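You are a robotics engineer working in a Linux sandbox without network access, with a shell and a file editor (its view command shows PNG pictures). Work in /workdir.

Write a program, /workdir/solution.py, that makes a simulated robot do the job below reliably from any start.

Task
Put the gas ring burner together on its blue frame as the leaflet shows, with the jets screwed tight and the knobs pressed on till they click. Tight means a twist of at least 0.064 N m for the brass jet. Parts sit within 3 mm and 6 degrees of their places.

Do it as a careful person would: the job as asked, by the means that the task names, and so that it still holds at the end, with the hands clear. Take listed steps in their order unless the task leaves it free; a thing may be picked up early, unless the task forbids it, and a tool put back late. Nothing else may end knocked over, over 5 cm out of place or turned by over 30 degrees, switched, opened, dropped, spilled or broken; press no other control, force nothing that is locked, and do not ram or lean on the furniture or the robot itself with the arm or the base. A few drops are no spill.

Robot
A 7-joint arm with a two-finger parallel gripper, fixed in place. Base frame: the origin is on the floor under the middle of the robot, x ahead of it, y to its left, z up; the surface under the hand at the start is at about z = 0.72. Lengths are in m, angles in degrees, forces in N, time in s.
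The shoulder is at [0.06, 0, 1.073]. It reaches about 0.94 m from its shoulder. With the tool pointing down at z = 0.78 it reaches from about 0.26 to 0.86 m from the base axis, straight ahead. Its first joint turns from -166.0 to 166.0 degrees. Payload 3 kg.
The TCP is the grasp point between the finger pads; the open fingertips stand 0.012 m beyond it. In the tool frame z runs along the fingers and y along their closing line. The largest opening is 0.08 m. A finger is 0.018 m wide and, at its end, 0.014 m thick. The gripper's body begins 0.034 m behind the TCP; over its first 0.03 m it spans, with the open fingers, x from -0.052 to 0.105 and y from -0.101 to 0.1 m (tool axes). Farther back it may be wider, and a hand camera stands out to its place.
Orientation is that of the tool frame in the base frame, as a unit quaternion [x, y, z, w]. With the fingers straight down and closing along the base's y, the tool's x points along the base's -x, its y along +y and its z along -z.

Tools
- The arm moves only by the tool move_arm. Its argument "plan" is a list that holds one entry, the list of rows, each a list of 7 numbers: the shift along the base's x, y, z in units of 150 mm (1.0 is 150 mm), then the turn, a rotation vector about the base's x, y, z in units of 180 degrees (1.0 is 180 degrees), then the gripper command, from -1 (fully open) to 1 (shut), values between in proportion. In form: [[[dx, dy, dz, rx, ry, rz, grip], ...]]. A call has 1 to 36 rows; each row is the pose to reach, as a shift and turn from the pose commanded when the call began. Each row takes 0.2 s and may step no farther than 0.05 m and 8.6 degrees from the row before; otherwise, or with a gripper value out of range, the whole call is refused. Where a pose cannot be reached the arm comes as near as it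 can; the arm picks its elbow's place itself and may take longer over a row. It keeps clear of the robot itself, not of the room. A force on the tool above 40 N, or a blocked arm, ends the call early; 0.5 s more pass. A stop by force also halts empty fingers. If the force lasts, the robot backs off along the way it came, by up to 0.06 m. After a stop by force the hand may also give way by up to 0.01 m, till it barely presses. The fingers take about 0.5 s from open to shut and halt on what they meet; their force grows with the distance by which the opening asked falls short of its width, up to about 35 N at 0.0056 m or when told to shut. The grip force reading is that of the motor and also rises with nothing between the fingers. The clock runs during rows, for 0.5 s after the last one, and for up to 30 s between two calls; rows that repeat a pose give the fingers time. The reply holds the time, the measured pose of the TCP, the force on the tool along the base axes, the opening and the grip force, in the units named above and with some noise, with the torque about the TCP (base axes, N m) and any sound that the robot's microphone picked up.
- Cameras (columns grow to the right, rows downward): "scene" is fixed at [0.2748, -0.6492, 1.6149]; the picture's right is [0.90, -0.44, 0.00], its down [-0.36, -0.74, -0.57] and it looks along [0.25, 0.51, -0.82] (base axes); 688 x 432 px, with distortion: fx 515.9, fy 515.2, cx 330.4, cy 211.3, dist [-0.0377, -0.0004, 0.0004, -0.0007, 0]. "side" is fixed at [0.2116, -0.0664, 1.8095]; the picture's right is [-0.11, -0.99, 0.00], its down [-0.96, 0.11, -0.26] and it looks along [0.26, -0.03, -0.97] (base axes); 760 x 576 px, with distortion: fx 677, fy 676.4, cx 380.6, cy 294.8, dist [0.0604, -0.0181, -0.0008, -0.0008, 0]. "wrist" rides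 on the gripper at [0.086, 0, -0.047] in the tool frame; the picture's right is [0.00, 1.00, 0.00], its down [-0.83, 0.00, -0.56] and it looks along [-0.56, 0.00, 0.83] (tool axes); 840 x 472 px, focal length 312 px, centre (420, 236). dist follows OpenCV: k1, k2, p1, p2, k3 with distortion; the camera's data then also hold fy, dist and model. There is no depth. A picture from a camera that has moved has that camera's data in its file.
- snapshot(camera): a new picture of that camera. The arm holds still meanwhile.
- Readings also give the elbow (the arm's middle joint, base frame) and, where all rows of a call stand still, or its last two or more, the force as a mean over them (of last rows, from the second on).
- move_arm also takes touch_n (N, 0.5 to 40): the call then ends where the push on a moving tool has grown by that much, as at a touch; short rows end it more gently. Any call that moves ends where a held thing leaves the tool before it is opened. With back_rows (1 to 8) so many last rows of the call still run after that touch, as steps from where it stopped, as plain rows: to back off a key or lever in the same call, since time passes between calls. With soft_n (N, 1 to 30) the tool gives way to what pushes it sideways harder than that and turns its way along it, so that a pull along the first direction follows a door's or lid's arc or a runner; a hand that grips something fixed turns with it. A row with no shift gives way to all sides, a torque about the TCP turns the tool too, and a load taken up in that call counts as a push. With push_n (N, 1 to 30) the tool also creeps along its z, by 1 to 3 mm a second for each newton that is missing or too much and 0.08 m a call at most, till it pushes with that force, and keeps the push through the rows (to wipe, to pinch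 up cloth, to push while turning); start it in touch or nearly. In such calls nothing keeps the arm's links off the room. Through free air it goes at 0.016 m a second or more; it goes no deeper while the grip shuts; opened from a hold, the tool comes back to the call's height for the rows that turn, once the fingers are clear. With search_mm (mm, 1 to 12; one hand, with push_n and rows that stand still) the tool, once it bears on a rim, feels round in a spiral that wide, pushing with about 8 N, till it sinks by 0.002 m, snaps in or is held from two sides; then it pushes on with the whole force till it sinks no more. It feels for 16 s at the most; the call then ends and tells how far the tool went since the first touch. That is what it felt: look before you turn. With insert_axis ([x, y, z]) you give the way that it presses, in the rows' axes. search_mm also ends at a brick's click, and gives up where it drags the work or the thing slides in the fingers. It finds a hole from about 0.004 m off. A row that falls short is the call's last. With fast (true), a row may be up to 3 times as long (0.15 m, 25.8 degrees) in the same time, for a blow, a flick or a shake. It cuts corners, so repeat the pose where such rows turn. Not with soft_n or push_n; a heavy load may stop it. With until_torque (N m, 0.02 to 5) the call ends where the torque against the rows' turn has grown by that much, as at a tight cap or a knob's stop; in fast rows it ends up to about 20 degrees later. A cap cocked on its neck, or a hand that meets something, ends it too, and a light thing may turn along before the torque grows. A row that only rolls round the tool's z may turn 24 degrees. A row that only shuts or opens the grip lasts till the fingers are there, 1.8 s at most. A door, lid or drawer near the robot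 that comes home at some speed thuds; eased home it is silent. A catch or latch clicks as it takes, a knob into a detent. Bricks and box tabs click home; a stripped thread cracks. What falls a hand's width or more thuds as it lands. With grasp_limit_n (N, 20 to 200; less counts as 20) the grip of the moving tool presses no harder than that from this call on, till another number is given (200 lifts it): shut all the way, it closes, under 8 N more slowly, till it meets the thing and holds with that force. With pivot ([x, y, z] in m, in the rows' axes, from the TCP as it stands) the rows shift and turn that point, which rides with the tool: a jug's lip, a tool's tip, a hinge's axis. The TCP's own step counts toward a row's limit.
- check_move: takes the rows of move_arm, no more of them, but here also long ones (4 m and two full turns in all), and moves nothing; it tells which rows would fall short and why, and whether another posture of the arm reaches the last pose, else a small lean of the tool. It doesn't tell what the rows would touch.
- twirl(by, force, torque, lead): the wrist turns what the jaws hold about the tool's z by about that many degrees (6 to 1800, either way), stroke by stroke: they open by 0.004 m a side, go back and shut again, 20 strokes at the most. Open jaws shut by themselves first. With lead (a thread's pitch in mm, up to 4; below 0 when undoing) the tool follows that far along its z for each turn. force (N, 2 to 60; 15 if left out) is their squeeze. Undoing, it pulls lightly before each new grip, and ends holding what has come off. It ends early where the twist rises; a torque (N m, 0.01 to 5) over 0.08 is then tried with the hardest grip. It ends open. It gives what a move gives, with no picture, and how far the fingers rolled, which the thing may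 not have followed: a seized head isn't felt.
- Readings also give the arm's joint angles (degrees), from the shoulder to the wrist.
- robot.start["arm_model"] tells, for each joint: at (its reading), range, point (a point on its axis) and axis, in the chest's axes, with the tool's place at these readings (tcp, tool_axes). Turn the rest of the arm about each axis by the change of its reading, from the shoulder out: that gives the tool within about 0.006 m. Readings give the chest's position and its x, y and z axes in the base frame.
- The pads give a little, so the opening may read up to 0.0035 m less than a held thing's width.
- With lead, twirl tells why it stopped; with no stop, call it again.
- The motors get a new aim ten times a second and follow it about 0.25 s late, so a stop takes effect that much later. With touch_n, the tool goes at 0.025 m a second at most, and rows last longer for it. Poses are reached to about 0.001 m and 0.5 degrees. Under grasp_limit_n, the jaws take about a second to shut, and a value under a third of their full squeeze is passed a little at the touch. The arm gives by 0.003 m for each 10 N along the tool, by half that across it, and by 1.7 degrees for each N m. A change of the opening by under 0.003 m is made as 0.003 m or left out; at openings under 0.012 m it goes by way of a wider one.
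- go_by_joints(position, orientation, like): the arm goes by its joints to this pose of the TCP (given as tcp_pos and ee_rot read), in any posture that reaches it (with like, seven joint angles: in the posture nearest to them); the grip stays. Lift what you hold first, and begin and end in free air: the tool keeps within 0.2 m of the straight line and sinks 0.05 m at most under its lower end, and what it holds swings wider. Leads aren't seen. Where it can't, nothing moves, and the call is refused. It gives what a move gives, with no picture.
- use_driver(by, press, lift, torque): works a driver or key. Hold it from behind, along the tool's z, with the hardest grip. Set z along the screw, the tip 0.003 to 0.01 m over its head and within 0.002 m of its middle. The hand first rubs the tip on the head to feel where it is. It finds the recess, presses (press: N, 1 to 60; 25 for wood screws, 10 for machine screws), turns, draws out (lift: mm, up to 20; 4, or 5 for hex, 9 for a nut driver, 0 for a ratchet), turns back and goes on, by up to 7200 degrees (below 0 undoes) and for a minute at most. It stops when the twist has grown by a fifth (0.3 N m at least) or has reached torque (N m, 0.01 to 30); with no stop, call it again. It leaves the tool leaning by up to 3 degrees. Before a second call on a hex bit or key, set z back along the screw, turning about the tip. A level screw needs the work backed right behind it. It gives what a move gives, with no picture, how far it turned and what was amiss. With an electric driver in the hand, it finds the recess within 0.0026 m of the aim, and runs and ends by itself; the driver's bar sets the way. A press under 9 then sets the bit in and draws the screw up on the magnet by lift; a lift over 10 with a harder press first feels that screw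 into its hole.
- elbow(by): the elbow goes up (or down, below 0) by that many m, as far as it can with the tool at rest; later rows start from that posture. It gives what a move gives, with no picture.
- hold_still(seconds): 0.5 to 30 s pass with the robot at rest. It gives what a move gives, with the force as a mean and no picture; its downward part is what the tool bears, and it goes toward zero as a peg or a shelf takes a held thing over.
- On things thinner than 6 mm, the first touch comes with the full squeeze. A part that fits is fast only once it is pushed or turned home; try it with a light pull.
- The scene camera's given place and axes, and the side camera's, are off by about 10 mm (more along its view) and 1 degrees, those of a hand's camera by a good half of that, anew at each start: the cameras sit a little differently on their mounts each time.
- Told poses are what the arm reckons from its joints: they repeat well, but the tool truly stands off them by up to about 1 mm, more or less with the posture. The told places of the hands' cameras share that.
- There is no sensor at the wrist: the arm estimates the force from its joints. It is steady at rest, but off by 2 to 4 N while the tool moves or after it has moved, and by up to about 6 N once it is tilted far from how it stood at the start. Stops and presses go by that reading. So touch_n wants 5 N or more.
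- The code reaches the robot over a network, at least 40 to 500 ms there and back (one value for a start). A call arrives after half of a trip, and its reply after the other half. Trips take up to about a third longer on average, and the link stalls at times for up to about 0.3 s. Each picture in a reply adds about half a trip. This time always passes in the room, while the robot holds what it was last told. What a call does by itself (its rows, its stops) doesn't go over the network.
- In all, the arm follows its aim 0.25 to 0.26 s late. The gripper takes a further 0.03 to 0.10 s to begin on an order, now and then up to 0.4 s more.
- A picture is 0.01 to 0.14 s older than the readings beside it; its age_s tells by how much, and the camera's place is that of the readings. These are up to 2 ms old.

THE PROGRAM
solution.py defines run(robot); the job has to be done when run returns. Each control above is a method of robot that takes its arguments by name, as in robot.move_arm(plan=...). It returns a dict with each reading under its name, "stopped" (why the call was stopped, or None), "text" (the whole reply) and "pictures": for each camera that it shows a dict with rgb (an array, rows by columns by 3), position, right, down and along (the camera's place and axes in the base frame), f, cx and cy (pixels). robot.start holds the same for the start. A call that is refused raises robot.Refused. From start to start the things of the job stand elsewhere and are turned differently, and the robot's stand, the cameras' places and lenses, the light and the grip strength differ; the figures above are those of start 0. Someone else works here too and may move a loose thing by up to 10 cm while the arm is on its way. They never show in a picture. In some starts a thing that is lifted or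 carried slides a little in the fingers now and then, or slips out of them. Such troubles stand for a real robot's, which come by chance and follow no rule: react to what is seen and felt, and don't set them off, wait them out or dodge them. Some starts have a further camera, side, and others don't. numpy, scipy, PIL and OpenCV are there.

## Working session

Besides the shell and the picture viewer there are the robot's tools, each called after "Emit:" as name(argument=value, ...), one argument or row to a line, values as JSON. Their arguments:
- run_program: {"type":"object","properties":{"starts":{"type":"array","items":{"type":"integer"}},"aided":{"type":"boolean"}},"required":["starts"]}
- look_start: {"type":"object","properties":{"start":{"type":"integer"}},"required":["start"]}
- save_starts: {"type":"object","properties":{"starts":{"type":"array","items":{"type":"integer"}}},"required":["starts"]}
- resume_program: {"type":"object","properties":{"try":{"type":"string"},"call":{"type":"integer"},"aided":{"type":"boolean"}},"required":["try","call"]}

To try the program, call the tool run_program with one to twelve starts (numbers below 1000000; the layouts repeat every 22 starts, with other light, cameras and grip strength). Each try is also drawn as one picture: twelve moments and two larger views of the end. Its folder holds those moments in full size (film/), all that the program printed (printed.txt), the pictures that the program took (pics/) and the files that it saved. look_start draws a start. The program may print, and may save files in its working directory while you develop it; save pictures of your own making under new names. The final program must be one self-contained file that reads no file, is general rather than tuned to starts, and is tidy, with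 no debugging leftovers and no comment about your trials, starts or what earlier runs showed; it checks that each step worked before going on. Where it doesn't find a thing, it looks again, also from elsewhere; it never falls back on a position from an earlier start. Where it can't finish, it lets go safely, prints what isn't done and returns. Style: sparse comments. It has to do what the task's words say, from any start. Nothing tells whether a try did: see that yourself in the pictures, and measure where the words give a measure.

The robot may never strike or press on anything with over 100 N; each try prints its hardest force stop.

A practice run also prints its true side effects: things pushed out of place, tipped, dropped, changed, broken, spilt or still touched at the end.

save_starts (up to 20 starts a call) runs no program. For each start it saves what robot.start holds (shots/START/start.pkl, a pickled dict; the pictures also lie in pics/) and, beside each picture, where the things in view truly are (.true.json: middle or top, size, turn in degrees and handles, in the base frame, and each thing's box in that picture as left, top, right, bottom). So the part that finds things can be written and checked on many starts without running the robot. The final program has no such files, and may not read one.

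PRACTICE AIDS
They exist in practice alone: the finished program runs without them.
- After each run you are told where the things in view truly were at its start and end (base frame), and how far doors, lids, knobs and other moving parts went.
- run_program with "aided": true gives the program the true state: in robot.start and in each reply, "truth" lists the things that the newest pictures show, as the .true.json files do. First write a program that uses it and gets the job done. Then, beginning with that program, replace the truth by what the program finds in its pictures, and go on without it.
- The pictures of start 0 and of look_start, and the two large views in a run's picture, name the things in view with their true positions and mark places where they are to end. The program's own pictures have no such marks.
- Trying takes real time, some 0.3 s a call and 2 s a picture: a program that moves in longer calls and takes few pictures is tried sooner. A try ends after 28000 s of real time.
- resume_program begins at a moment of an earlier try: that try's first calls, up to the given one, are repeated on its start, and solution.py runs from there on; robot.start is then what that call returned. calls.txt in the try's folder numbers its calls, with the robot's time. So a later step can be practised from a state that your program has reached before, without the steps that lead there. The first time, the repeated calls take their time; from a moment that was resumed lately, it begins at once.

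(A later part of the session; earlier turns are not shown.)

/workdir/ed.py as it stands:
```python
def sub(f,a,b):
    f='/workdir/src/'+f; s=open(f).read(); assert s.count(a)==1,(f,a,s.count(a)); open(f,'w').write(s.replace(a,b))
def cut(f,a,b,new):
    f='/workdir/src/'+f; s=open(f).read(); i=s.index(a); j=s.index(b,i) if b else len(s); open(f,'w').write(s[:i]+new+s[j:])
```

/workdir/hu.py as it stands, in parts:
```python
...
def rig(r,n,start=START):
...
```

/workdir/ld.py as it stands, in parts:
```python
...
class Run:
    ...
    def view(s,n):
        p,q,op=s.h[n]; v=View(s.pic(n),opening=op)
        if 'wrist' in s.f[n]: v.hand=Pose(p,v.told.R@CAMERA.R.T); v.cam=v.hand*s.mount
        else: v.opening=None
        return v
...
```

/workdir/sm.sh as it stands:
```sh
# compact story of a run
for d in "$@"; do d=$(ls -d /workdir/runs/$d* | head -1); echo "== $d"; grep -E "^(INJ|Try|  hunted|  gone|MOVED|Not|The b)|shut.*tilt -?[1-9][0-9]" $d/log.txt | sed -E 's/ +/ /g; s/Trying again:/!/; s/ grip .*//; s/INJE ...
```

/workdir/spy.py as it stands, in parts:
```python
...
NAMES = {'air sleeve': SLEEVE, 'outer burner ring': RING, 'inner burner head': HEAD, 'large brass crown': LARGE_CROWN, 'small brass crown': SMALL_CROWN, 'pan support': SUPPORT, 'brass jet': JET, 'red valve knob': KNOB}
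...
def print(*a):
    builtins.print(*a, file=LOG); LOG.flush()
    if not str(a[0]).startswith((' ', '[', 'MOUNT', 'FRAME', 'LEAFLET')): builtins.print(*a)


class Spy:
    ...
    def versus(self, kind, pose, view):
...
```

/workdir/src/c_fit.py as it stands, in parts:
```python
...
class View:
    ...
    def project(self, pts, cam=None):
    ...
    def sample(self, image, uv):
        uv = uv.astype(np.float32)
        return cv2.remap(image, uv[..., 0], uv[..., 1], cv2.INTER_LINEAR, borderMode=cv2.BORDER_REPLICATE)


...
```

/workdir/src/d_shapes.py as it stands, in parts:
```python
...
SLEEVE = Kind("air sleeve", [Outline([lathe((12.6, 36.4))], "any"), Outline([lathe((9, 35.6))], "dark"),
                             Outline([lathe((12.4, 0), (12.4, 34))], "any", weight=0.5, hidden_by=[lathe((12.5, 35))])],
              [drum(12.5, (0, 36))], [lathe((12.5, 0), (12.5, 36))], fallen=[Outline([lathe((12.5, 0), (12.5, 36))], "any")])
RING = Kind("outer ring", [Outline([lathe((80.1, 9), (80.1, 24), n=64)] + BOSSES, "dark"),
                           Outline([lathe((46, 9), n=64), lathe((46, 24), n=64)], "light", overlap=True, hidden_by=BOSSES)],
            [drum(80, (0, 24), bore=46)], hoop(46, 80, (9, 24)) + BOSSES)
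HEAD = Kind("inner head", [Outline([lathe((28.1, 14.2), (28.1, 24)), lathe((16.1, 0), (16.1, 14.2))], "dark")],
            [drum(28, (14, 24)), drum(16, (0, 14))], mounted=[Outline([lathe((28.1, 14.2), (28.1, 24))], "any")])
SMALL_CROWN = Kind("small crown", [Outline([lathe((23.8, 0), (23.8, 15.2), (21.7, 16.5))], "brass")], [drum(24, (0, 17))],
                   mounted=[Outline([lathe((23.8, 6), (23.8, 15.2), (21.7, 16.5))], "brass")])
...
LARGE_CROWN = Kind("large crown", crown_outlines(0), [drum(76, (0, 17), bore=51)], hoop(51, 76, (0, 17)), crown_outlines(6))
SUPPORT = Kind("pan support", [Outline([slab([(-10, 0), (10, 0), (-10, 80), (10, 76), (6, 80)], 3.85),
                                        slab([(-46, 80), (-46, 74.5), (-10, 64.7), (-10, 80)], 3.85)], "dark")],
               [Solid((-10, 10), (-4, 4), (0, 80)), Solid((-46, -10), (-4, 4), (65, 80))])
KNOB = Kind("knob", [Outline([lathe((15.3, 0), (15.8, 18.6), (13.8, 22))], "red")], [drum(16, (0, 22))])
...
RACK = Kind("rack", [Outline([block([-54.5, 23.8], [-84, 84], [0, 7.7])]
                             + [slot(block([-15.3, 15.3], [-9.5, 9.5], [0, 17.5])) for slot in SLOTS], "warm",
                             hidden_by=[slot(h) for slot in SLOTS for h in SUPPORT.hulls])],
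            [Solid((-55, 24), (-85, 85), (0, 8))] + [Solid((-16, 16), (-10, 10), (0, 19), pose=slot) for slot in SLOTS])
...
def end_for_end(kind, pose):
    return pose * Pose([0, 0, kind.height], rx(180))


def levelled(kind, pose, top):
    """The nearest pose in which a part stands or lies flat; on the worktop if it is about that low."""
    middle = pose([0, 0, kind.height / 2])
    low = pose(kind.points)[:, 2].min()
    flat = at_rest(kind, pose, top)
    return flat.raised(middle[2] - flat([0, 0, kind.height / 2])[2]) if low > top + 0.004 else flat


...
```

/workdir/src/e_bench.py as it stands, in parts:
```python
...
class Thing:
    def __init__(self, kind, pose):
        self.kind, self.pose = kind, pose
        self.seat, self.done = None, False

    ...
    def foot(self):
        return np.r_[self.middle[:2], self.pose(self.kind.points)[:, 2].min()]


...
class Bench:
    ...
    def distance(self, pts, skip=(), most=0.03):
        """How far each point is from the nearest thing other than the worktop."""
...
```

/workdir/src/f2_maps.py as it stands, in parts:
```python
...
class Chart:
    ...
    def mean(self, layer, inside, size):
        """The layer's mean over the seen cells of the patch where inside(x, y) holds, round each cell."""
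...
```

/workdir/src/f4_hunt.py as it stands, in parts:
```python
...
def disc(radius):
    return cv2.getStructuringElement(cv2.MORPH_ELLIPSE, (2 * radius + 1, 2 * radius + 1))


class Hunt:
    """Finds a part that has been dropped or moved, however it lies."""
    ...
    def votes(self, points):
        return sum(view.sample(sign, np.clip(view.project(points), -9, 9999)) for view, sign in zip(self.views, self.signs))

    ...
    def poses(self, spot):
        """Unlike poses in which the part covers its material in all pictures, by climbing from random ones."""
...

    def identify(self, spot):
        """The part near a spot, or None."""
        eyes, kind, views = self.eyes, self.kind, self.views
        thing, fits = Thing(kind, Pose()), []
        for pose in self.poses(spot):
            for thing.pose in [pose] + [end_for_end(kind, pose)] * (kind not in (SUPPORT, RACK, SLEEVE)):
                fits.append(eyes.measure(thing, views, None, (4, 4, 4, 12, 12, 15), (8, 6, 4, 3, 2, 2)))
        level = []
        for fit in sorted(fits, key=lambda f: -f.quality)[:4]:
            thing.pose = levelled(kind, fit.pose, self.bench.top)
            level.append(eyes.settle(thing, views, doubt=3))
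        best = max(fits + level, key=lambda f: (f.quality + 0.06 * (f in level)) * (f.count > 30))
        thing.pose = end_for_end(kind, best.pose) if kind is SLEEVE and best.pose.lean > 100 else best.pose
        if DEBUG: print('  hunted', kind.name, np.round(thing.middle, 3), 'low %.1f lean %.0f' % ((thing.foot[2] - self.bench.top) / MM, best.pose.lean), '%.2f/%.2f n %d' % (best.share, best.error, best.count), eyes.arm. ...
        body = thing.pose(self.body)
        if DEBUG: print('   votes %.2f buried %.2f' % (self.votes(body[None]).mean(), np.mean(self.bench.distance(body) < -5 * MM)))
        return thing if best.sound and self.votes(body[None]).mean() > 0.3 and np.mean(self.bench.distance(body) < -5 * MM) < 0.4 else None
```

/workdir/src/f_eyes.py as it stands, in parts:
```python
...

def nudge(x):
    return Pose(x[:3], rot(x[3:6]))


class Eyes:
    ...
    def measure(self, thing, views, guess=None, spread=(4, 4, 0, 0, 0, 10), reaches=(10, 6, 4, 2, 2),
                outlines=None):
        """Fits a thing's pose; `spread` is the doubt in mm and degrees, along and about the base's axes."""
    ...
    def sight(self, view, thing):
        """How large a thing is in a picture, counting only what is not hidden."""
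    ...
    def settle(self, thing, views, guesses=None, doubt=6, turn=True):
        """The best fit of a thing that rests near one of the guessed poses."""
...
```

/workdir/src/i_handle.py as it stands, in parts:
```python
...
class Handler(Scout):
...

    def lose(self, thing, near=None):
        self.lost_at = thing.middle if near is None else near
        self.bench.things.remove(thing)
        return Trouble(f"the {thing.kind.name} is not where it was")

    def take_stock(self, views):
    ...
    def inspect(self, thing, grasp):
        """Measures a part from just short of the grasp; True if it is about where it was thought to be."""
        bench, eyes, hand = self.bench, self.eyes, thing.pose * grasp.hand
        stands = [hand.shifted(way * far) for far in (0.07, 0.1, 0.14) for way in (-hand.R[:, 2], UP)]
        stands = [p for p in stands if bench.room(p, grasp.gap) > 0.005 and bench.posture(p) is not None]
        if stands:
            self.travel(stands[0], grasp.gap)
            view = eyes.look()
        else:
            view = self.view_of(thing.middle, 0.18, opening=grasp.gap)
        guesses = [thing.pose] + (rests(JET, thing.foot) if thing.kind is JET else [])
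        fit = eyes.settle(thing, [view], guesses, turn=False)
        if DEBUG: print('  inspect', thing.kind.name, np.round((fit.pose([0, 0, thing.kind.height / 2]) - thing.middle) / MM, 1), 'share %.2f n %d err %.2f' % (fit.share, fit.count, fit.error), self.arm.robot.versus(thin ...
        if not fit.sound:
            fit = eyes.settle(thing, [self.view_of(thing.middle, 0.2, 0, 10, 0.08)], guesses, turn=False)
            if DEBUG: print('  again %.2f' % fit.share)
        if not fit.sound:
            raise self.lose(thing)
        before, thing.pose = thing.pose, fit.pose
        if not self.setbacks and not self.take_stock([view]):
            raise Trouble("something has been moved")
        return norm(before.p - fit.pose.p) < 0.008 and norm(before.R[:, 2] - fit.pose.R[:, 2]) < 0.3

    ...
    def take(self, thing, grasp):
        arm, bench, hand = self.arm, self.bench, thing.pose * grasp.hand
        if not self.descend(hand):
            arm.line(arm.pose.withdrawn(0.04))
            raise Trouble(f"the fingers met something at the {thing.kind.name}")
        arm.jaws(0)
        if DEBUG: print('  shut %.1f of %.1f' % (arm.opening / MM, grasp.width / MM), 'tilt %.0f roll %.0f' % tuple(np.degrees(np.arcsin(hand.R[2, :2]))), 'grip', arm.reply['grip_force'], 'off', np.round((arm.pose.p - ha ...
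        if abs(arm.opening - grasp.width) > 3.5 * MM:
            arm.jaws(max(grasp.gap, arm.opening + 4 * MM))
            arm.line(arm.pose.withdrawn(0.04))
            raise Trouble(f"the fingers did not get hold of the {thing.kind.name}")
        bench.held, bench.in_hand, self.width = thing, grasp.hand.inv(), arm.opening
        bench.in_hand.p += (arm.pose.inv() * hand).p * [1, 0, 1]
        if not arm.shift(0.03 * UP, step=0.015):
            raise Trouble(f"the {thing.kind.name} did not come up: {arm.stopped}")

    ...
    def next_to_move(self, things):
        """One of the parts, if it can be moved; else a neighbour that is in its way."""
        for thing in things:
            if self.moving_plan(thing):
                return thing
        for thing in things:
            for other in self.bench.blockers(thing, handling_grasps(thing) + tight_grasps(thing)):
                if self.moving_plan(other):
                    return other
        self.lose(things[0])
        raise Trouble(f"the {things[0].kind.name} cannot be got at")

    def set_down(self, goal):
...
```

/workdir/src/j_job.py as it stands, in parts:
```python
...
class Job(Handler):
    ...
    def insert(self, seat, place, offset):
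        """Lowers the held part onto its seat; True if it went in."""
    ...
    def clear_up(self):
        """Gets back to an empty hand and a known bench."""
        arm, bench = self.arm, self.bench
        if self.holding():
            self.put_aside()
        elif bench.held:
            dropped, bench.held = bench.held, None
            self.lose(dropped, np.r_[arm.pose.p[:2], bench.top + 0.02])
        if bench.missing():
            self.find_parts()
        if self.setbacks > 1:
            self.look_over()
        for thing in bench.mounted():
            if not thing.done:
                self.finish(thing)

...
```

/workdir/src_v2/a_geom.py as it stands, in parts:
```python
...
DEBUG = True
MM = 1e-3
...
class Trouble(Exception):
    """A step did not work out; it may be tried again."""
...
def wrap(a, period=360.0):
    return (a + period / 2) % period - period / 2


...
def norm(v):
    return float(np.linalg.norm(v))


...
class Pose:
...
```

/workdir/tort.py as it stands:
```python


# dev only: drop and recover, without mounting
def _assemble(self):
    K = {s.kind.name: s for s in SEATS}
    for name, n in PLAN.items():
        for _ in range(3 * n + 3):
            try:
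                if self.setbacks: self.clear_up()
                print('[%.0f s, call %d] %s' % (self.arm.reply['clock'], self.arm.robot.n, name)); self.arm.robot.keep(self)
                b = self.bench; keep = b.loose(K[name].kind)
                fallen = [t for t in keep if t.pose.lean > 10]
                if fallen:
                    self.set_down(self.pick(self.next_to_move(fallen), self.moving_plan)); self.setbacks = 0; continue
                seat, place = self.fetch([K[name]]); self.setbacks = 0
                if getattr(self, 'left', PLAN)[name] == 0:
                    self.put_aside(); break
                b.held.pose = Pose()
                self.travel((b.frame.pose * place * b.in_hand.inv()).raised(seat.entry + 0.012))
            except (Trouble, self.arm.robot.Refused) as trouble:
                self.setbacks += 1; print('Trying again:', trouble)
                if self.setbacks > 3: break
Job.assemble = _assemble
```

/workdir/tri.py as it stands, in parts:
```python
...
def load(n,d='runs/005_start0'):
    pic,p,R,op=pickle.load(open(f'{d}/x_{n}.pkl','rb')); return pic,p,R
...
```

View /workdir/v/m.png

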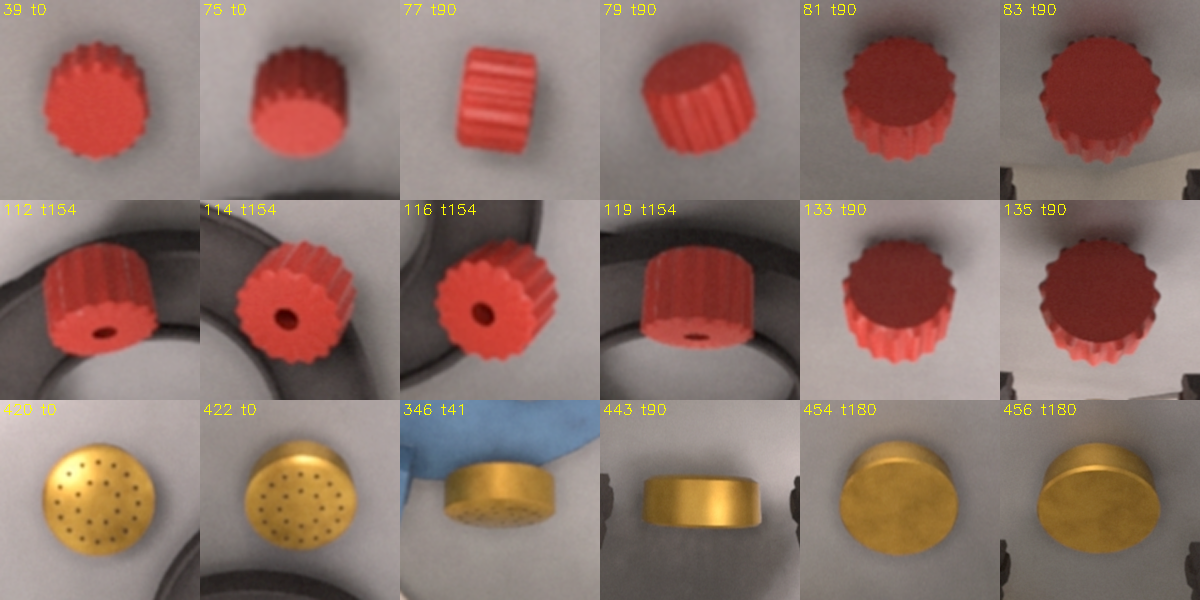

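```bash
cd /workdir && cat >> src/f_eyes.py <<'EOF'

    def pitting(self, view, pose, kind, height):
        """How deep the dark pits are on one of a part's flat ends."""
        x, y = np.meshgrid(*[np.arange(-1, 1.01, 0.04) * kind.radius] * 2)
        face = view.sample(np.log(view.rgb[..., 0] + 0.03), view.project(pose(np.stack([x, y, 0 * x + height], -1))))
        pits = cv2.morphologyEx(cv2.GaussianBlur(face, (0, 0), 0.8), cv2.MORPH_BLACKHAT, disc(9 if kind is KNOB else 3))
        return float(np.percentile(pits[np.hypot(x, y) < (0.4 if kind is KNOB else 0.72) * kind.radius], 95))
EOF
cat > /tmp/t.py <<'EOF'
import sys; sys.path.insert(0,'/workdir')
from hu import *
import collections
out=collections.defaultdict(list)
for name in ('009','010_start11','010_start12','010_start2','010_start7','012_start7','012_start15','013','016'):
    r=Run(name); tr=json.load(open(r.d+'/truths.json'))
    job=rig(Run('016'),40); job.bench.things=[]; e=job.eyes; cnt=collections.Counter()
    for n,T in tr.items():
        if not T or int(n) not in r.f: continue
        v=None
        for t in T:
            k=NAMES.get(t['name'])
            if k not in (KNOB,SMALL_CROWN) or t['tilt'] not in (0,180) or t['centre'][2]>.735: continue
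            c=np.array(t['centre']); 
            if norm(c-r.h[int(n)][0])>.22 or cnt[k,t['tilt']]>12: continue
            v=v or r.view(int(n))
            if v.hand is None: continue
            th=Thing(k,Pose([c[0],c[1],.7205])); d=norm(c-v.cam.p)
            if d>.27 or e.sight(v,th)*d<.99: continue
            f=e.settle(th,[v],doubt=3)
            if f.share<.7: continue
            cos=(v.cam.p-c)[2]/d; cnt[k,t['tilt']]+=1
            out[k.name,t['tilt']].append((e.pitting(v,f.pose,k,k.height),d,cos,name,n))
for k,l in out.items():
    l.sort(); print(k,len(l)); 
    for a in l[:5]+l[-3:]: print('   %.3f d %.2f cos %.2f %s %s'%a)
r=Run('016')
for n in (112,114,116,119):
    v=r.view(n); th=Thing(KNOB,Pose()); 
    if n==112: h=Hunt(job.eyes,[r.view(m) for m in (112,114,116)],KNOB); p=h.identify(np.array([.518,.119,.754])).pose
    print(n,'%.2f'%e.pitting(v,p,KNOB,0 if p.lean>90 else .022))
EOF
OMP_NUM_THREADS=1 python /tmp/t.py
```

```text
('knob', 0) 44
   0.005 d 0.25 cos 0.32 009 34
   0.005 d 0.22 cos 0.42 013 457
   0.006 d 0.18 cos 0.69 010_start11 162
   0.006 d 0.22 cos 0.82 016 53
   0.006 d 0.15 cos 0.83 009 295
   0.021 d 0.17 cos 0.88 010_start12 275
   0.031 d 0.22 cos 0.60 010_start12 164
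   0.034 d 0.12 cos 0.66 012_start15 378
('small crown', 0) 43
   0.092 d 0.25 cos 0.53 013 434
   0.099 d 0.24 cos 0.82 016 387
   0.102 d 0.24 cos 0.81 016 310
   0.107 d 0.23 cos 0.83 016 393
   0.110 d 0.25 cos 0.78 013 473
   0.364 d 0.14 cos 0.82 012_start7 343
   0.383 d 0.14 cos 0.82 010_start7 230
   0.457 d 0.10 cos 0.66 012_start7 345
('small crown', 180) 2
   0.027 d 0.12 cos 0.72 016 456
   0.030 d 0.16 cos 0.83 016 454
   0.027 d 0.12 cos 0.72 016 456
   0.030 d 0.16 cos 0.83 016 454
  hunted knob [0.518 0.119 0.754] low 17.4 lean 152 0.95/0.53 n 264 pic 40
   votes 2.98 buried 0.00
112 0.79
114 1.03
116 0.86
119 0.54
```

```bash
cd /workdir && cat > /tmp/e.py <<'EOF'
import sys; sys.path.insert(0,'/workdir')
from ed import *
cut('f_eyes.py','''    def pitting(''',None,'''    def right_way(self, thing, views):
        """The pose of a knob or small crown, end for end if need be: only the holes in one end tell which is its top."""
        kind, pose, sights = thing.kind, thing.pose, []
        for view, top in itertools.product(views if kind in PITS else (), (True, False)):
            way = view.cam.p - pose([0, 0, top * kind.height])
            facing = (2 * top - 1) * way @ pose.R[:, 2] / norm(way)
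            if facing > 0.35 and norm(way) < 0.27 and self.sight(view, thing) * norm(way) > 0.75:
                sights.append((facing / norm(way), view, top))
        if not sights:
            return pose
        (_, view, top), (on_top, within, size, depth) = max(sights, key=lambda s: s[0]), PITS[kind]
        x, y = np.meshgrid(*[np.linspace(-1, 1, 51) * kind.radius] * 2)
        face = view.sample(np.log(view.rgb[..., 0] + 0.03), view.project(pose(np.stack([x, y, 0 * x + top * kind.height], -1))))
        pits = cv2.morphologyEx(cv2.GaussianBlur(face, (0, 0), 0.8), cv2.MORPH_BLACKHAT, disc(size))
        pitted = np.percentile(pits[np.hypot(x, y) < within * kind.radius], 95) > depth
        if DEBUG: print('   pits %.2f top %s' % (np.percentile(pits[np.hypot(x, y) < within * kind.radius], 95), top))
        return pose if pitted == (top == on_top) else end_for_end(kind, pose)
''')
sub('f_eyes.py','''def nudge(x):''','''# The end that has holes (True for the top), the share of the radius that they lie within, their size and darkness.
PITS = {KNOB: (False, 0.4, 9, 0.15), SMALL_CROWN: (True, 0.72, 3, 0.06)}


def nudge(x):''')
cut('f4_hunt.py','''    def identify''',None,'''    def can_rest(self, pose):
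        """Whether the part could stay so: flat on the worktop, or borne by something."""
        kind, bench = self.kind, self.bench
        low = (pose(kind.points)[:, 2].min() - bench.top) / MM
        gaps = bench.distance(pose(np.vstack([self.body, kind.points]))) / MM
        flat = abs(wrap(pose.lean, 90)) < 0.1 or kind is HEAD and abs(pose.lean - 51) < 6
        upset = kind in (RING, LARGE_CROWN, RACK) and pose.lean > 80
        return low > -2.5 and not upset and (gaps.min() < 3.5 or flat and low < 2.5) and np.mean(gaps[:len(self.body)] < -5) < 0.4

    def identify(self, spot):
        """The part near a spot, or None."""
        eyes, kind, views = self.eyes, self.kind, self.views
        thing, fits, level = Thing(kind, Pose()), [], []
        for pose in self.poses(spot):
            for thing.pose in [pose] + [end_for_end(kind, pose)] * (kind not in (SUPPORT, RACK, SLEEVE)):
                fits.append(eyes.measure(thing, views, None, (4, 4, 4, 12, 12, 15), (8, 6, 4, 3, 2, 2)))
        for fit in sorted(fits, key=lambda f: -f.quality)[:6]:
            thing.pose = levelled(kind, fit.pose, self.bench.top)
            level.append(eyes.settle(thing, views, doubt=3))
        if DEBUG: print('   best share %.2f' % max(f.share for f in fits + level))
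        fits = [f for f in fits + level if f.sound and f.count > 30 and self.can_rest(f.pose)
                and self.votes(f.pose(self.body)[None]).mean() > 0.3]
        if not fits:
            return None
        best = max(fits, key=lambda f: f.quality + 0.1 * (f in level))
        thing.pose, thing.tumbled = end_for_end(kind, best.pose) if kind is SLEEVE and best.pose.lean > 100 else best.pose, True
        thing.pose = eyes.right_way(thing, views)
        if DEBUG: print('  hunted', kind.name, np.round(thing.middle, 3), 'low %.1f' % ((thing.foot[2] - self.bench.top) / MM), '%.2f/%.2f n %d' % (best.share, best.error, best.count), eyes.arm.robot.versus(kind, thing.pose, views[0]))
        return thing
''')
sub('e_bench.py','self.seat, self.done = None, False','self.seat, self.done, self.tumbled = None, False, False')
sub('i_handle.py','''        before, thing.pose = thing.pose, fit.pose
''','''        before, thing.pose = thing.pose, fit.pose
        if thing.tumbled:
            thing.pose = eyes.right_way(thing, [view])
''')
sub('i_handle.py','''return norm(before.p - fit.pose.p) < 0.008 and norm(before.R[:, 2] - fit.pose.R[:, 2]) < 0.3''','''return norm(before.p - thing.pose.p) < 0.008 and norm(before.R[:, 2] - thing.pose.R[:, 2]) < 0.3''')
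sub('i_handle.py','''    def lose(self, thing, near=None):
        self.lost_at = thing.middle if near is None else near
        self.bench.things.remove(thing)
        return Trouble(f"the {thing.kind.name} is not where it was")
''','''    def lose(self, thing, why="is not where it was", near=None):
        """Forgets a part, so that it is looked for afresh."""
        self.lost_at = thing.middle if near is None else near
        self.bench.things.remove(thing)
        return Trouble(f"the {thing.kind.name} {why}")
''')
sub('i_handle.py','''raise Trouble(f"the fingers met something at the {thing.kind.name}")''','''raise self.lose(thing, "was not reached by the fingers")''')
sub('i_handle.py','''raise Trouble(f"the fingers did not get hold of the {thing.kind.name}")''','''raise self.lose(thing, "was missed by the fingers")''')
sub('i_handle.py','''        self.lose(things[0])
        raise Trouble(f"the {things[0].kind.name} cannot be got at")
''','''        raise self.lose(things[0], "cannot be got at")
''')
sub('j_job.py','self.lose(dropped, np.r_','self.lose(dropped, near=np.r_')
EOF
python /tmp/e.py; cat > /tmp/plan.py <<'EOF'
TORT = True
SALT, SPAN, NASTY = 0, (0.1, 0.7), 0.6
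PLAN = {'knob': 3, 'inner head': 3, 'air sleeve': 2, 'jet': 3, 'pan support': 3}
EOF
sh mk.sh "inj.py tort.py /tmp/plan.py"
```

```text
(no output)
```

Emit:
run_program(
  starts=[1,3],
  aided=true,
)

```text
start 1: the program ran to its end; ended at 1495 s after 642 calls; force stops 0; side effects: none; picture: runs/017_start1/film.png
truly, at the start (base frame, m): air sleeve middle [0.418, -0.414, 0.738], turned 100.0 degrees; air sleeve middle [0.684, -0.433, 0.738], turned -14.0 degrees; air sleeve middle [0.428, -0.281, 0.738], turned 82.0 degrees; outer burner ring middle [0.566, 0.132, 0.732], turned -90.0 degrees; inner burner head middle [0.798, 0.196, 0.732], turned 58.0 degrees; large brass crown middle [0.664, 0.381, 0.728], turned -117.0 degrees; small brass crown middle [0.702, 0.138, 0.728], turned 93.0 degrees; pan support middle [0.63, -0.239, 0.768], turned -8.0 degrees; pan support middle [0.623, -0.282, 0.768], turned -8.0 degrees; pan support middle [0.617, -0.326, 0.768], turned -8.0 degrees; pan support middle [0.611, -0.37, 0.768], turned -8.0 degrees; brass jet middle [0.541, -0.33, 0.727], turned 82.0 degrees; brass jet middle [0.42, -0.235, 0.727], turned -109.0 degrees; brass jet middle [0.425, -0.042, 0.727], turned 97.0 degrees; red valve knob middle [0.379, 0.353, 0.731], turned 98.0 degrees; red valve knob middle [0.442, 0.075, 0.731], turned -63.0 degrees
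truly, at the end (base frame, m): air sleeve middle [0.418, -0.414, 0.738], turned 100.0 degrees; air sleeve middle [0.684, -0.433, 0.738], turned -14.0 degrees; air sleeve middle [0.602, -0.182, 0.732], turned -113.0 degrees; outer burner ring middle [0.566, 0.132, 0.732], turned -90.0 degrees; inner burner head middle [0.794, 0.095, 0.746], turned 150.0 degrees; large brass crown middle [0.664, 0.381, 0.728], turned -117.0 degrees; small brass crown middle [0.702, 0.138, 0.728], turned 93.0 degrees; pan support middle [0.358, -0.343, 0.76], turned 131.0 degrees; pan support middle [0.623, -0.283, 0.768], turned -8.0 degrees; pan support middle [0.617, -0.326, 0.768], turned -8.0 degrees; pan support middle [0.611, -0.37, 0.768], turned -8.0 degrees; brass jet middle [0.425, -0.248, 0.728], turned -94.0 degrees; brass jet middle [0.532, -0.165, 0.728], turned 5.0 degrees; brass jet middle [0.484, -0.35, 0.728], turned 118.0 degrees; red valve knob middle [0.335, 0.35, 0.731], turned 81.0 degrees; red valve knob middle [0.492, 0.307, 0.731], turned -40.0 degrees
INJECTED drop of knob call 29 [0.458 0.06  0.85 ]
Trying again: dropped
INJECTED drop of knob call 81 [0.379 0.354 0.82 ]
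Trying again: dropped
INJECTED drop of knob call 103 [0.419 0.31  0.82 ]
Trying again: dropped
INJECTED drop of inner head call 137 [0.762 0.092 0.881]
Trying again: dropped
Trying again: the inner head cannot be got at
Trying again: the inner head cannot be got at
Trying again: the inner head cannot be got at
INJECTED drop of air sleeve call 208 [ 0.529 -0.204  0.85 ]
Trying again: dropped
Trying again: the air sleeve cannot be got at
Trying again: the air sleeve cannot be got at
Trying again: the air sleeve cannot be got at
Trying again: the jet is not where it was
INJECTED drop of jet call 400 [ 0.542 -0.166  0.821]
Trying again: dropped
INJECTED drop of jet call 423 [ 0.531 -0.231  0.851]
Trying again: dropped
INJECTED drop of jet call 446 [ 0.562 -0.176  0.85 ]
Trying again: dropped
INJECTED drop of pan support call 498 [ 0.606 -0.179  0.88 ]
Trying again: dropped
INJECTED drop of pan support call 535 [0.445 0.162 0.85 ]
Trying again: dropped
MOVED #584 brass jet [[0.545, -0.164, 0.728]] -> [0.532, -0.165, 0.728] 0
INJECTED drop of pan support call 585 [ 0.505 -0.233  0.85 ]
Trying again: dropped
The burner is assembled.

start 3: the program ran to its end; ended at 1331 s after 578 calls; force stops 0; side effects: none; picture: runs/017_start3/film.png
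truly, at the start (base frame, m): air sleeve middle [0.636, 0.203, 0.738], turned -48.0 degrees; air sleeve middle [0.625, 0.102, 0.738], turned 78.0 degrees; air sleeve middle [0.776, 0.093, 0.738], turned -29.0 degrees; outer burner ring middle [0.391, 0.493, 0.732], turned -42.0 degrees; inner burner head middle [0.286, 0.36, 0.732], turned 150.0 degrees; large brass crown middle [0.212, 0.674, 0.728], turned -56.0 degrees; small brass crown middle [0.401, 0.713, 0.728], turned 132.0 degrees; pan support middle [0.704, 0.294, 0.768], turned 70.0 degrees; pan support middle [0.745, 0.279, 0.768], turned 70.0 degrees; pan support middle [0.787, 0.264, 0.768], turned 70.0 degrees; pan support middle [0.828, 0.249, 0.768], turned 70.0 degrees; brass jet middle [0.592, 0.217, 0.727], turned -166.0 degrees; brass jet middle [0.457, 0.256, 0.727], turned 161.0 degrees; brass jet middle [0.603, 0.155, 0.727], turned -88.0 degrees; red valve knob middle [0.51, 0.586, 0.731], turned -67.0 degrees; red valve knob middle [0.11, 0.409, 0.731], turned 70.0 degrees
truly, at the end (base frame, m): 
INJECTED drop of knob call 35 [0.324 0.405 0.85 ]
Trying again: dropped
INJECTED drop of knob call 71 [0.221 0.449 0.82 ]
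Trying again: dropped
INJECTED drop of knob call 94 [0.376 0.399 0.849]
Trying again: dropped
INJECTED drop of inner head call 129 [0.377 0.392 0.819]
Trying again: dropped
INJECTED drop of inner head call 165 [0.52  0.174 0.82 ]
Trying again: dropped
INJECTED drop of inner head call 188 [0.542 0.193 0.85 ]
Trying again: dropped
INJECTED drop of air sleeve call 222 [0.599 0.316 0.82 ]
Trying again: dropped
INJECTED drop of air sleeve call 268 [0.632 0.015 0.82 ]
Trying again: dropped
INJECTED drop of jet call 378 [0.381 0.385 0.85 ]
Trying again: dropped
Trying again: the jet is not where it was
Trying again: the jet is not where it was
Trying again: the jet is not where it was
Trying again: the jet is not where it was
Trying again: the jet is not where it was
Trying again: the jet is not where it was
The burner is assembled.
```

```bash
cd /workdir && sh sm.sh 017_start1 017_start3 | cut -c1-120; grep -A14 "drop of jet call 378" runs/017_start3/log.txt | cut -c1-160
```

```text
== /workdir/runs/017_start1
DROP knob call 29 [0.458 0.06 0.85 ]
 knob [0.49 0.072 0.731] low 0.0 0.90/0.52 pic 42 TRUE [ -7.9 -39.3 116.9] tilt 64/180
 shut 31.1 of 31.0 tilt -25 roll -0
 shut 30.4 of 31.0 tilt -25 roll 0
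DROP knob call 81 [0.379 0.354 0.82 ]
 knob [0.379 0.354 0.731] low 0.0 0.94/0.56 pic 93 TRUE [ 1.3 -0.3 -0.1] tilt 0/0
DROP knob call 103 [0.419 0.31 0.82 ]
 knob [0.42 0.309 0.731] low 0.0 0.86/0.61 pic 115 TRUE [ 1.2 -0.6 -0.1] tilt 0/0
DROP inner head call 137 [0.762 0.092 0.881]
 inner head [0.794 0.096 0.746] low 0.2 1.00/0.25 pic 149 TRUE [ 0.8 -0.3 -0.1] tilt 145/145
! the inner head cannot be got at
 inner head [0.794 0.096 0.746] low 0.3 1.00/0.33 pic 161 TRUE [ 0.8 -0.1 -0.3] tilt 145/145
! the inner head cannot be got at
 inner head [0.794 0.096 0.746] low 0.4 1.00/0.25 pic 177 TRUE [ 1. -0.1 -0.3] tilt 145/145
! the inner head cannot be got at
 inner head [0.794 0.096 0.746] low -0.0 1.00/0.22 pic 193 TRUE [ 0.9 -0.4 0.2] tilt 145/146
DROP air sleeve call 208 [ 0.529 -0.204 0.85 ]
 air sleeve [ 0.601 -0.181 0.733] low 0.0 0.79/0.43 pic 220 TRUE [ 0.7 -0.5 -0.6] tilt 90/90
! the air sleeve cannot be got at
 air sleeve [ 0.602 -0.181 0.733] low 0.0 0.78/0.48 pic 232 TRUE [ 0.6 -0.7 -0.6] tilt 90/90
! the air sleeve cannot be got at
 air sleeve [ 0.602 -0.181 0.733] low 0.0 0.74/0.48 pic 264 TRUE [ 0.6 -0.6 -0.6] tilt 90/90
! the air sleeve cannot be got at
 air sleeve [ 0.601 -0.181 0.733] low 0.0 0.78/0.46 pic 281 TRUE [ 0.5 -0.5 -0.6] tilt 90/90
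 shut 14.6 of 15.2 tilt -25 roll 0
 shut 16.2 of 17.1 tilt 30 roll 0
 shut 14.6 of 15.2 tilt -25 roll 0
 shut 14.6 of 15.2 tilt 45 roll 0
! the jet is not where it was
 gone jet [ 0.448 -0.269 0.729] pic 353 TRUE [ 7.7 18.7 -1.6] tilt 90/0
 jet [ 0.332 -0.384 0.727] low 0.0 0.99/0.38 pic 359 TRUE [ 1. -0.6 0.2] tilt 90/90
 jet [ 0.46 -0.284 0.727] low 0.0 1.00/0.36 pic 365 TRUE [ 0.6 -0.2 0.2] tilt 90/90
 shut 14.6 of 15.2 tilt -25 roll 0
 shut 14.6 of 15.2 tilt 45 roll 0
DROP jet call 400 [ 0.542 -0.166 0.821]
 jet [ 0.545 -0.163 0.729] low 0.0 0.97/0.46 pic 412 TRUE [ 1.3 -0. -0.6] tilt 0/0
DROP jet call 423 [ 0.531 -0.231 0.851]
 jet [ 0.512 -0.231 0.729] low 0.0 1.00/0.34 pic 435 TRUE [ 0.9 0.1 -0.6] tilt 0/0
DROP jet call 446 [ 0.562 -0.176 0.85 ]
 jet [ 0.621 -0.155 0.749] low 22.0 0.99/0.46 pic 458 TRUE [ 1.1 -0.2 0.2] tilt 90/90
 shut 14.6 of 15.2 tilt 45 roll 0
DROP pan support call 498 [ 0.606 -0.179 0.88 ]
 pan support [ 0.607 -0.213 0.759] low 7.6 0.89/0.32 pic 511 TRUE [ 1.3 0.1 -1. ] tilt 54/54 yaw -0
DROP pan support call 535 [0.445 0.162 0.85 ]
 pan support [0.379 0.158 0.724] low 0.0 0.98/0.36 pic 548 TRUE [ 0.2 -0.5 0.1] tilt 90/90 yaw -0
 shut 19.1 of 20.0 tilt 15 roll 0
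 shut 19.4 of 20.0 tilt 45 roll 0
MOVED #584 brass jet [[0.545, -0.164, 0.728]] -> [0.532, -0.165, 0.728] 0
DROP pan support call 585 [ 0.505 -0.233 0.85 ]
 gone jet [ 0.545 -0.162 0.729] pic 591 TRUE [ 1.2 -13.2 -0.6] tilt 0/0
 pan support [ 0.522 -0.216 0.724] low 0.0 0.95/0.36 pic 597 TRUE [1. 0. 0.1] tilt 90/90 yaw -0
 jet [ 0.532 -0.164 0.729] low 0.0 0.71/0.54 pic 603 TRUE [ 0.6 -0.2 -0.6] tilt 0/0
 shut 19.4 of 20.0 tilt -15 roll 0
 shut 19.4 of 20.0 tilt 45 roll 0
The burner is assembled.
== /workdir/runs/017_start3
 knob [0.11 0.409 0.731] low 0.0 0.69/0.61 pic 24 TRUE [0.3 0.2 0.4] tilt 0/0
DROP knob call 35 [0.324 0.405 0.85 ]
 knob [0.248 0.419 0.735] low 0.0 0.79/0.56 pic 47 TRUE [-0.1 0.2 0.6] tilt 90/90
 shut 30.4 of 31.0 tilt -10 roll 0
DROP knob call 71 [0.221 0.449 0.82 ]
 knob [0.225 0.447 0.731] low 0.0 0.72/0.59 pic 83 TRUE [0.6 0.7 0.4] tilt 0/0
DROP knob call 94 [0.376 0.399 0.849]
 knob [0.374 0.396 0.732] low -0.2 0.90/0.58 pic 107 TRUE [ 0.5 0.5 -0.5] tilt 0/4
DROP inner head call 129 [0.377 0.392 0.819]
 inner head [0.383 0.394 0.737] low 0.2 0.98/0.20 pic 142 TRUE [ 0.9 -0.2 -0.1] tilt 23/23
DROP inner head call 165 [0.52 0.174 0.82 ]
 inner head [0.531 0.17 0.732] low 0.0 1.00/0.27 pic 177 TRUE [0.5 0.5 0.4] tilt 0/0
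DROP inner head call 188 [0.542 0.193 0.85 ]
 inner head [0.519 0.169 0.732] low 0.0 1.00/0.27 pic 200 TRUE [1.6 0.5 0.4] tilt 0/0
DROP air sleeve call 222 [0.599 0.316 0.82 ]
 air sleeve [0.619 0.333 0.754] low 22.1 0.91/0.29 pic 234 TRUE [ 0.9 -0.3 0.8] tilt 90/90
 shut 24.1 of 25.0 tilt -10 roll 0
 shut 23.8 of 25.0 tilt 45 roll 0
DROP air sleeve call 268 [0.632 0.015 0.82 ]
 air sleeve [ 0.64 -0.017 0.732] low 0.0 0.92/0.39 pic 281 TRUE [0.9 0.8 0.9] tilt 90/90
 shut 23.8 of 25.0 tilt 45 roll 0
 shut 14.9 of 15.2 tilt -20 roll 0
 shut 14.9 of 15.2 tilt -10 roll 0
 shut 14.9 of 15.2 tilt -20 roll 0
 shut 14.9 of 15.2 tilt 10 roll 0
 shut 14.9 of 15.2 tilt -20 roll 0
DROP jet call 378 [0.381 0.385 0.85 ]
 jet [0.379 0.434 0.744] low 18.1 0.94/0.62 pic 390 TRUE [ 111.2 -159.4 -17.5] tilt 90/90
! the jet is not where it was
 jet [0.234 0.32 0.743] low 16.6 1.00/0.41 pic 421 TRUE [225.8 -50.8 -15.9] tilt 90/90
! the jet is not where it was
 jet [0.278 0.442 0.747] low 20.8 0.92/0.48 pic 449 TRUE [ 183.5 -182. -20.1] tilt 90/90
! the jet is not where it was
 jet [0.329 0.489 0.743] low 17.0 0.86/0.37 pic 478 TRUE [ 143.1 -223.7 -16.4] tilt 90/90
! the jet is not where it was
 jet [0.227 0.35 0.749] low 23.0 0.91/0.54 pic 507 TRUE [230.8 -91.2 -22.3] tilt 90/90
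! the jet is not where it was
 jet [0.274 0.507 0.747] low 16.5 0.82/0.45 pic 558 TRUE [ 174.9 -256.9 -19.7] tilt 90/63
! the jet is not where it was
The burner is assembled.
INJECTED drop of jet call 378 [0.381 0.385 0.85 ]
Trying again: dropped
  hint jet [0.378 0.433 0.741] 2.9
   best share 0.94
  hunted jet [0.379 0.434 0.744] low 18.1 0.94/0.62 n 61 pic 390 TRUE [ 111.2 -159.4  -17.5] tilt 90/90
[839 s, call 390] jet
  inspect outer ring [-0.1 -0.1  0. ] share 0.91 n 378 err 0.33 pic 392 TRUE [ 0.1 -0.8  0.4] tilt 0/0 yaw -1
  close [-0.1 -0.2  0. ] 0.88 272 sight 6.1 pic 394 TRUE [ 0.2 -0.8  0.4] tilt 0/0 yaw -1
  shut 34.7 of 34.0 tilt 0 roll 0 grip 39.2 off [0.2 0.4 0.2]
  held [-0.1  0.  -0.1] 0.97/0.22 [-0.1  0.  -0.1] 0.97/0.21 [-0.2  0.  -0.1] 0.97/0.21 pic 399 TRUE [166.7 -58.4 -20. ] tilt 0/0 yaw 16
[867 s, call 402] jet
  inspect jet [ 0.  -0.1  0. ] share 0.00 n 0 err inf pic 406 TRUE [ 84.5 174.9 -17.5] tilt 90/90
  again 0.00
Trying again: the jet is not where it was
  hint jet [0.234 0.322 0.741] 2.7
```

```bash
cd /workdir; ls; wc -l src/*.py; cat mk.sh; cat sm.sh
```

```text
cu.py
d1.py
d2.py
dev.py
e1.py
e2.py
e3.py
ed.py
f1.py
f2.py
f3.py
f4.py
fl.py
frames.pkl
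g1.py
g2.py
h1.py
hu.py
inj.py
l1.py
l2.py
ld.py
lf.py
lib0.py
m1.py
m2.py
m3.py
m4.py
m5.py
m6.py
m7.py
m8.py
mk.sh
mont.py
p1.py
p2.py
p3.py
p4.py
p4x.py
p5.py
p6.py
pics
res.py
rs.sh
runs
s1.py
shots
sm.sh
solution.py
spy.py
src
src_v1
src_v2
st.py
st2.py
start0
t_meas.py
tort.py
tr.py
tri.py
v
x1.py
x2.py
x3.py
   104 src/a_geom.py
   121 src/b_arm.py
   195 src/c_fit.py
   199 src/d_shapes.py
   215 src/e_bench.py
    93 src/f2_maps.py
    77 src/f3_search.py
   143 src/f4_hunt.py
   221 src/f_eyes.py
   125 src/g_grasps.py
    91 src/h_survey.py
   185 src/i_handle.py
   285 src/j_job.py
  2054 total
cd /workdir && cat src/*.py spy.py $1 > solution.py && python -m pyflakes solution.py 2>/dev/null; python -c "import ast;ast.parse(open('/workdir/solution.py').read())"
# compact story of a run
for d in "$@"; do d=$(ls -d /workdir/runs/$d* | head -1); echo "== $d"; grep -E "^(INJ|Try|  hunted|  gone|MOVED|Not|The b)|shut.*tilt -?[1-9][0-9]" $d/log.txt | sed -E 's/ +/ /g; s/Trying again:/!/; s/ grip .*//; s/INJECTED drop of/DROP/; s/ hunted//; s/ n [0-9]+//' | grep -v '! dropped' | cut -c1-140; done
```

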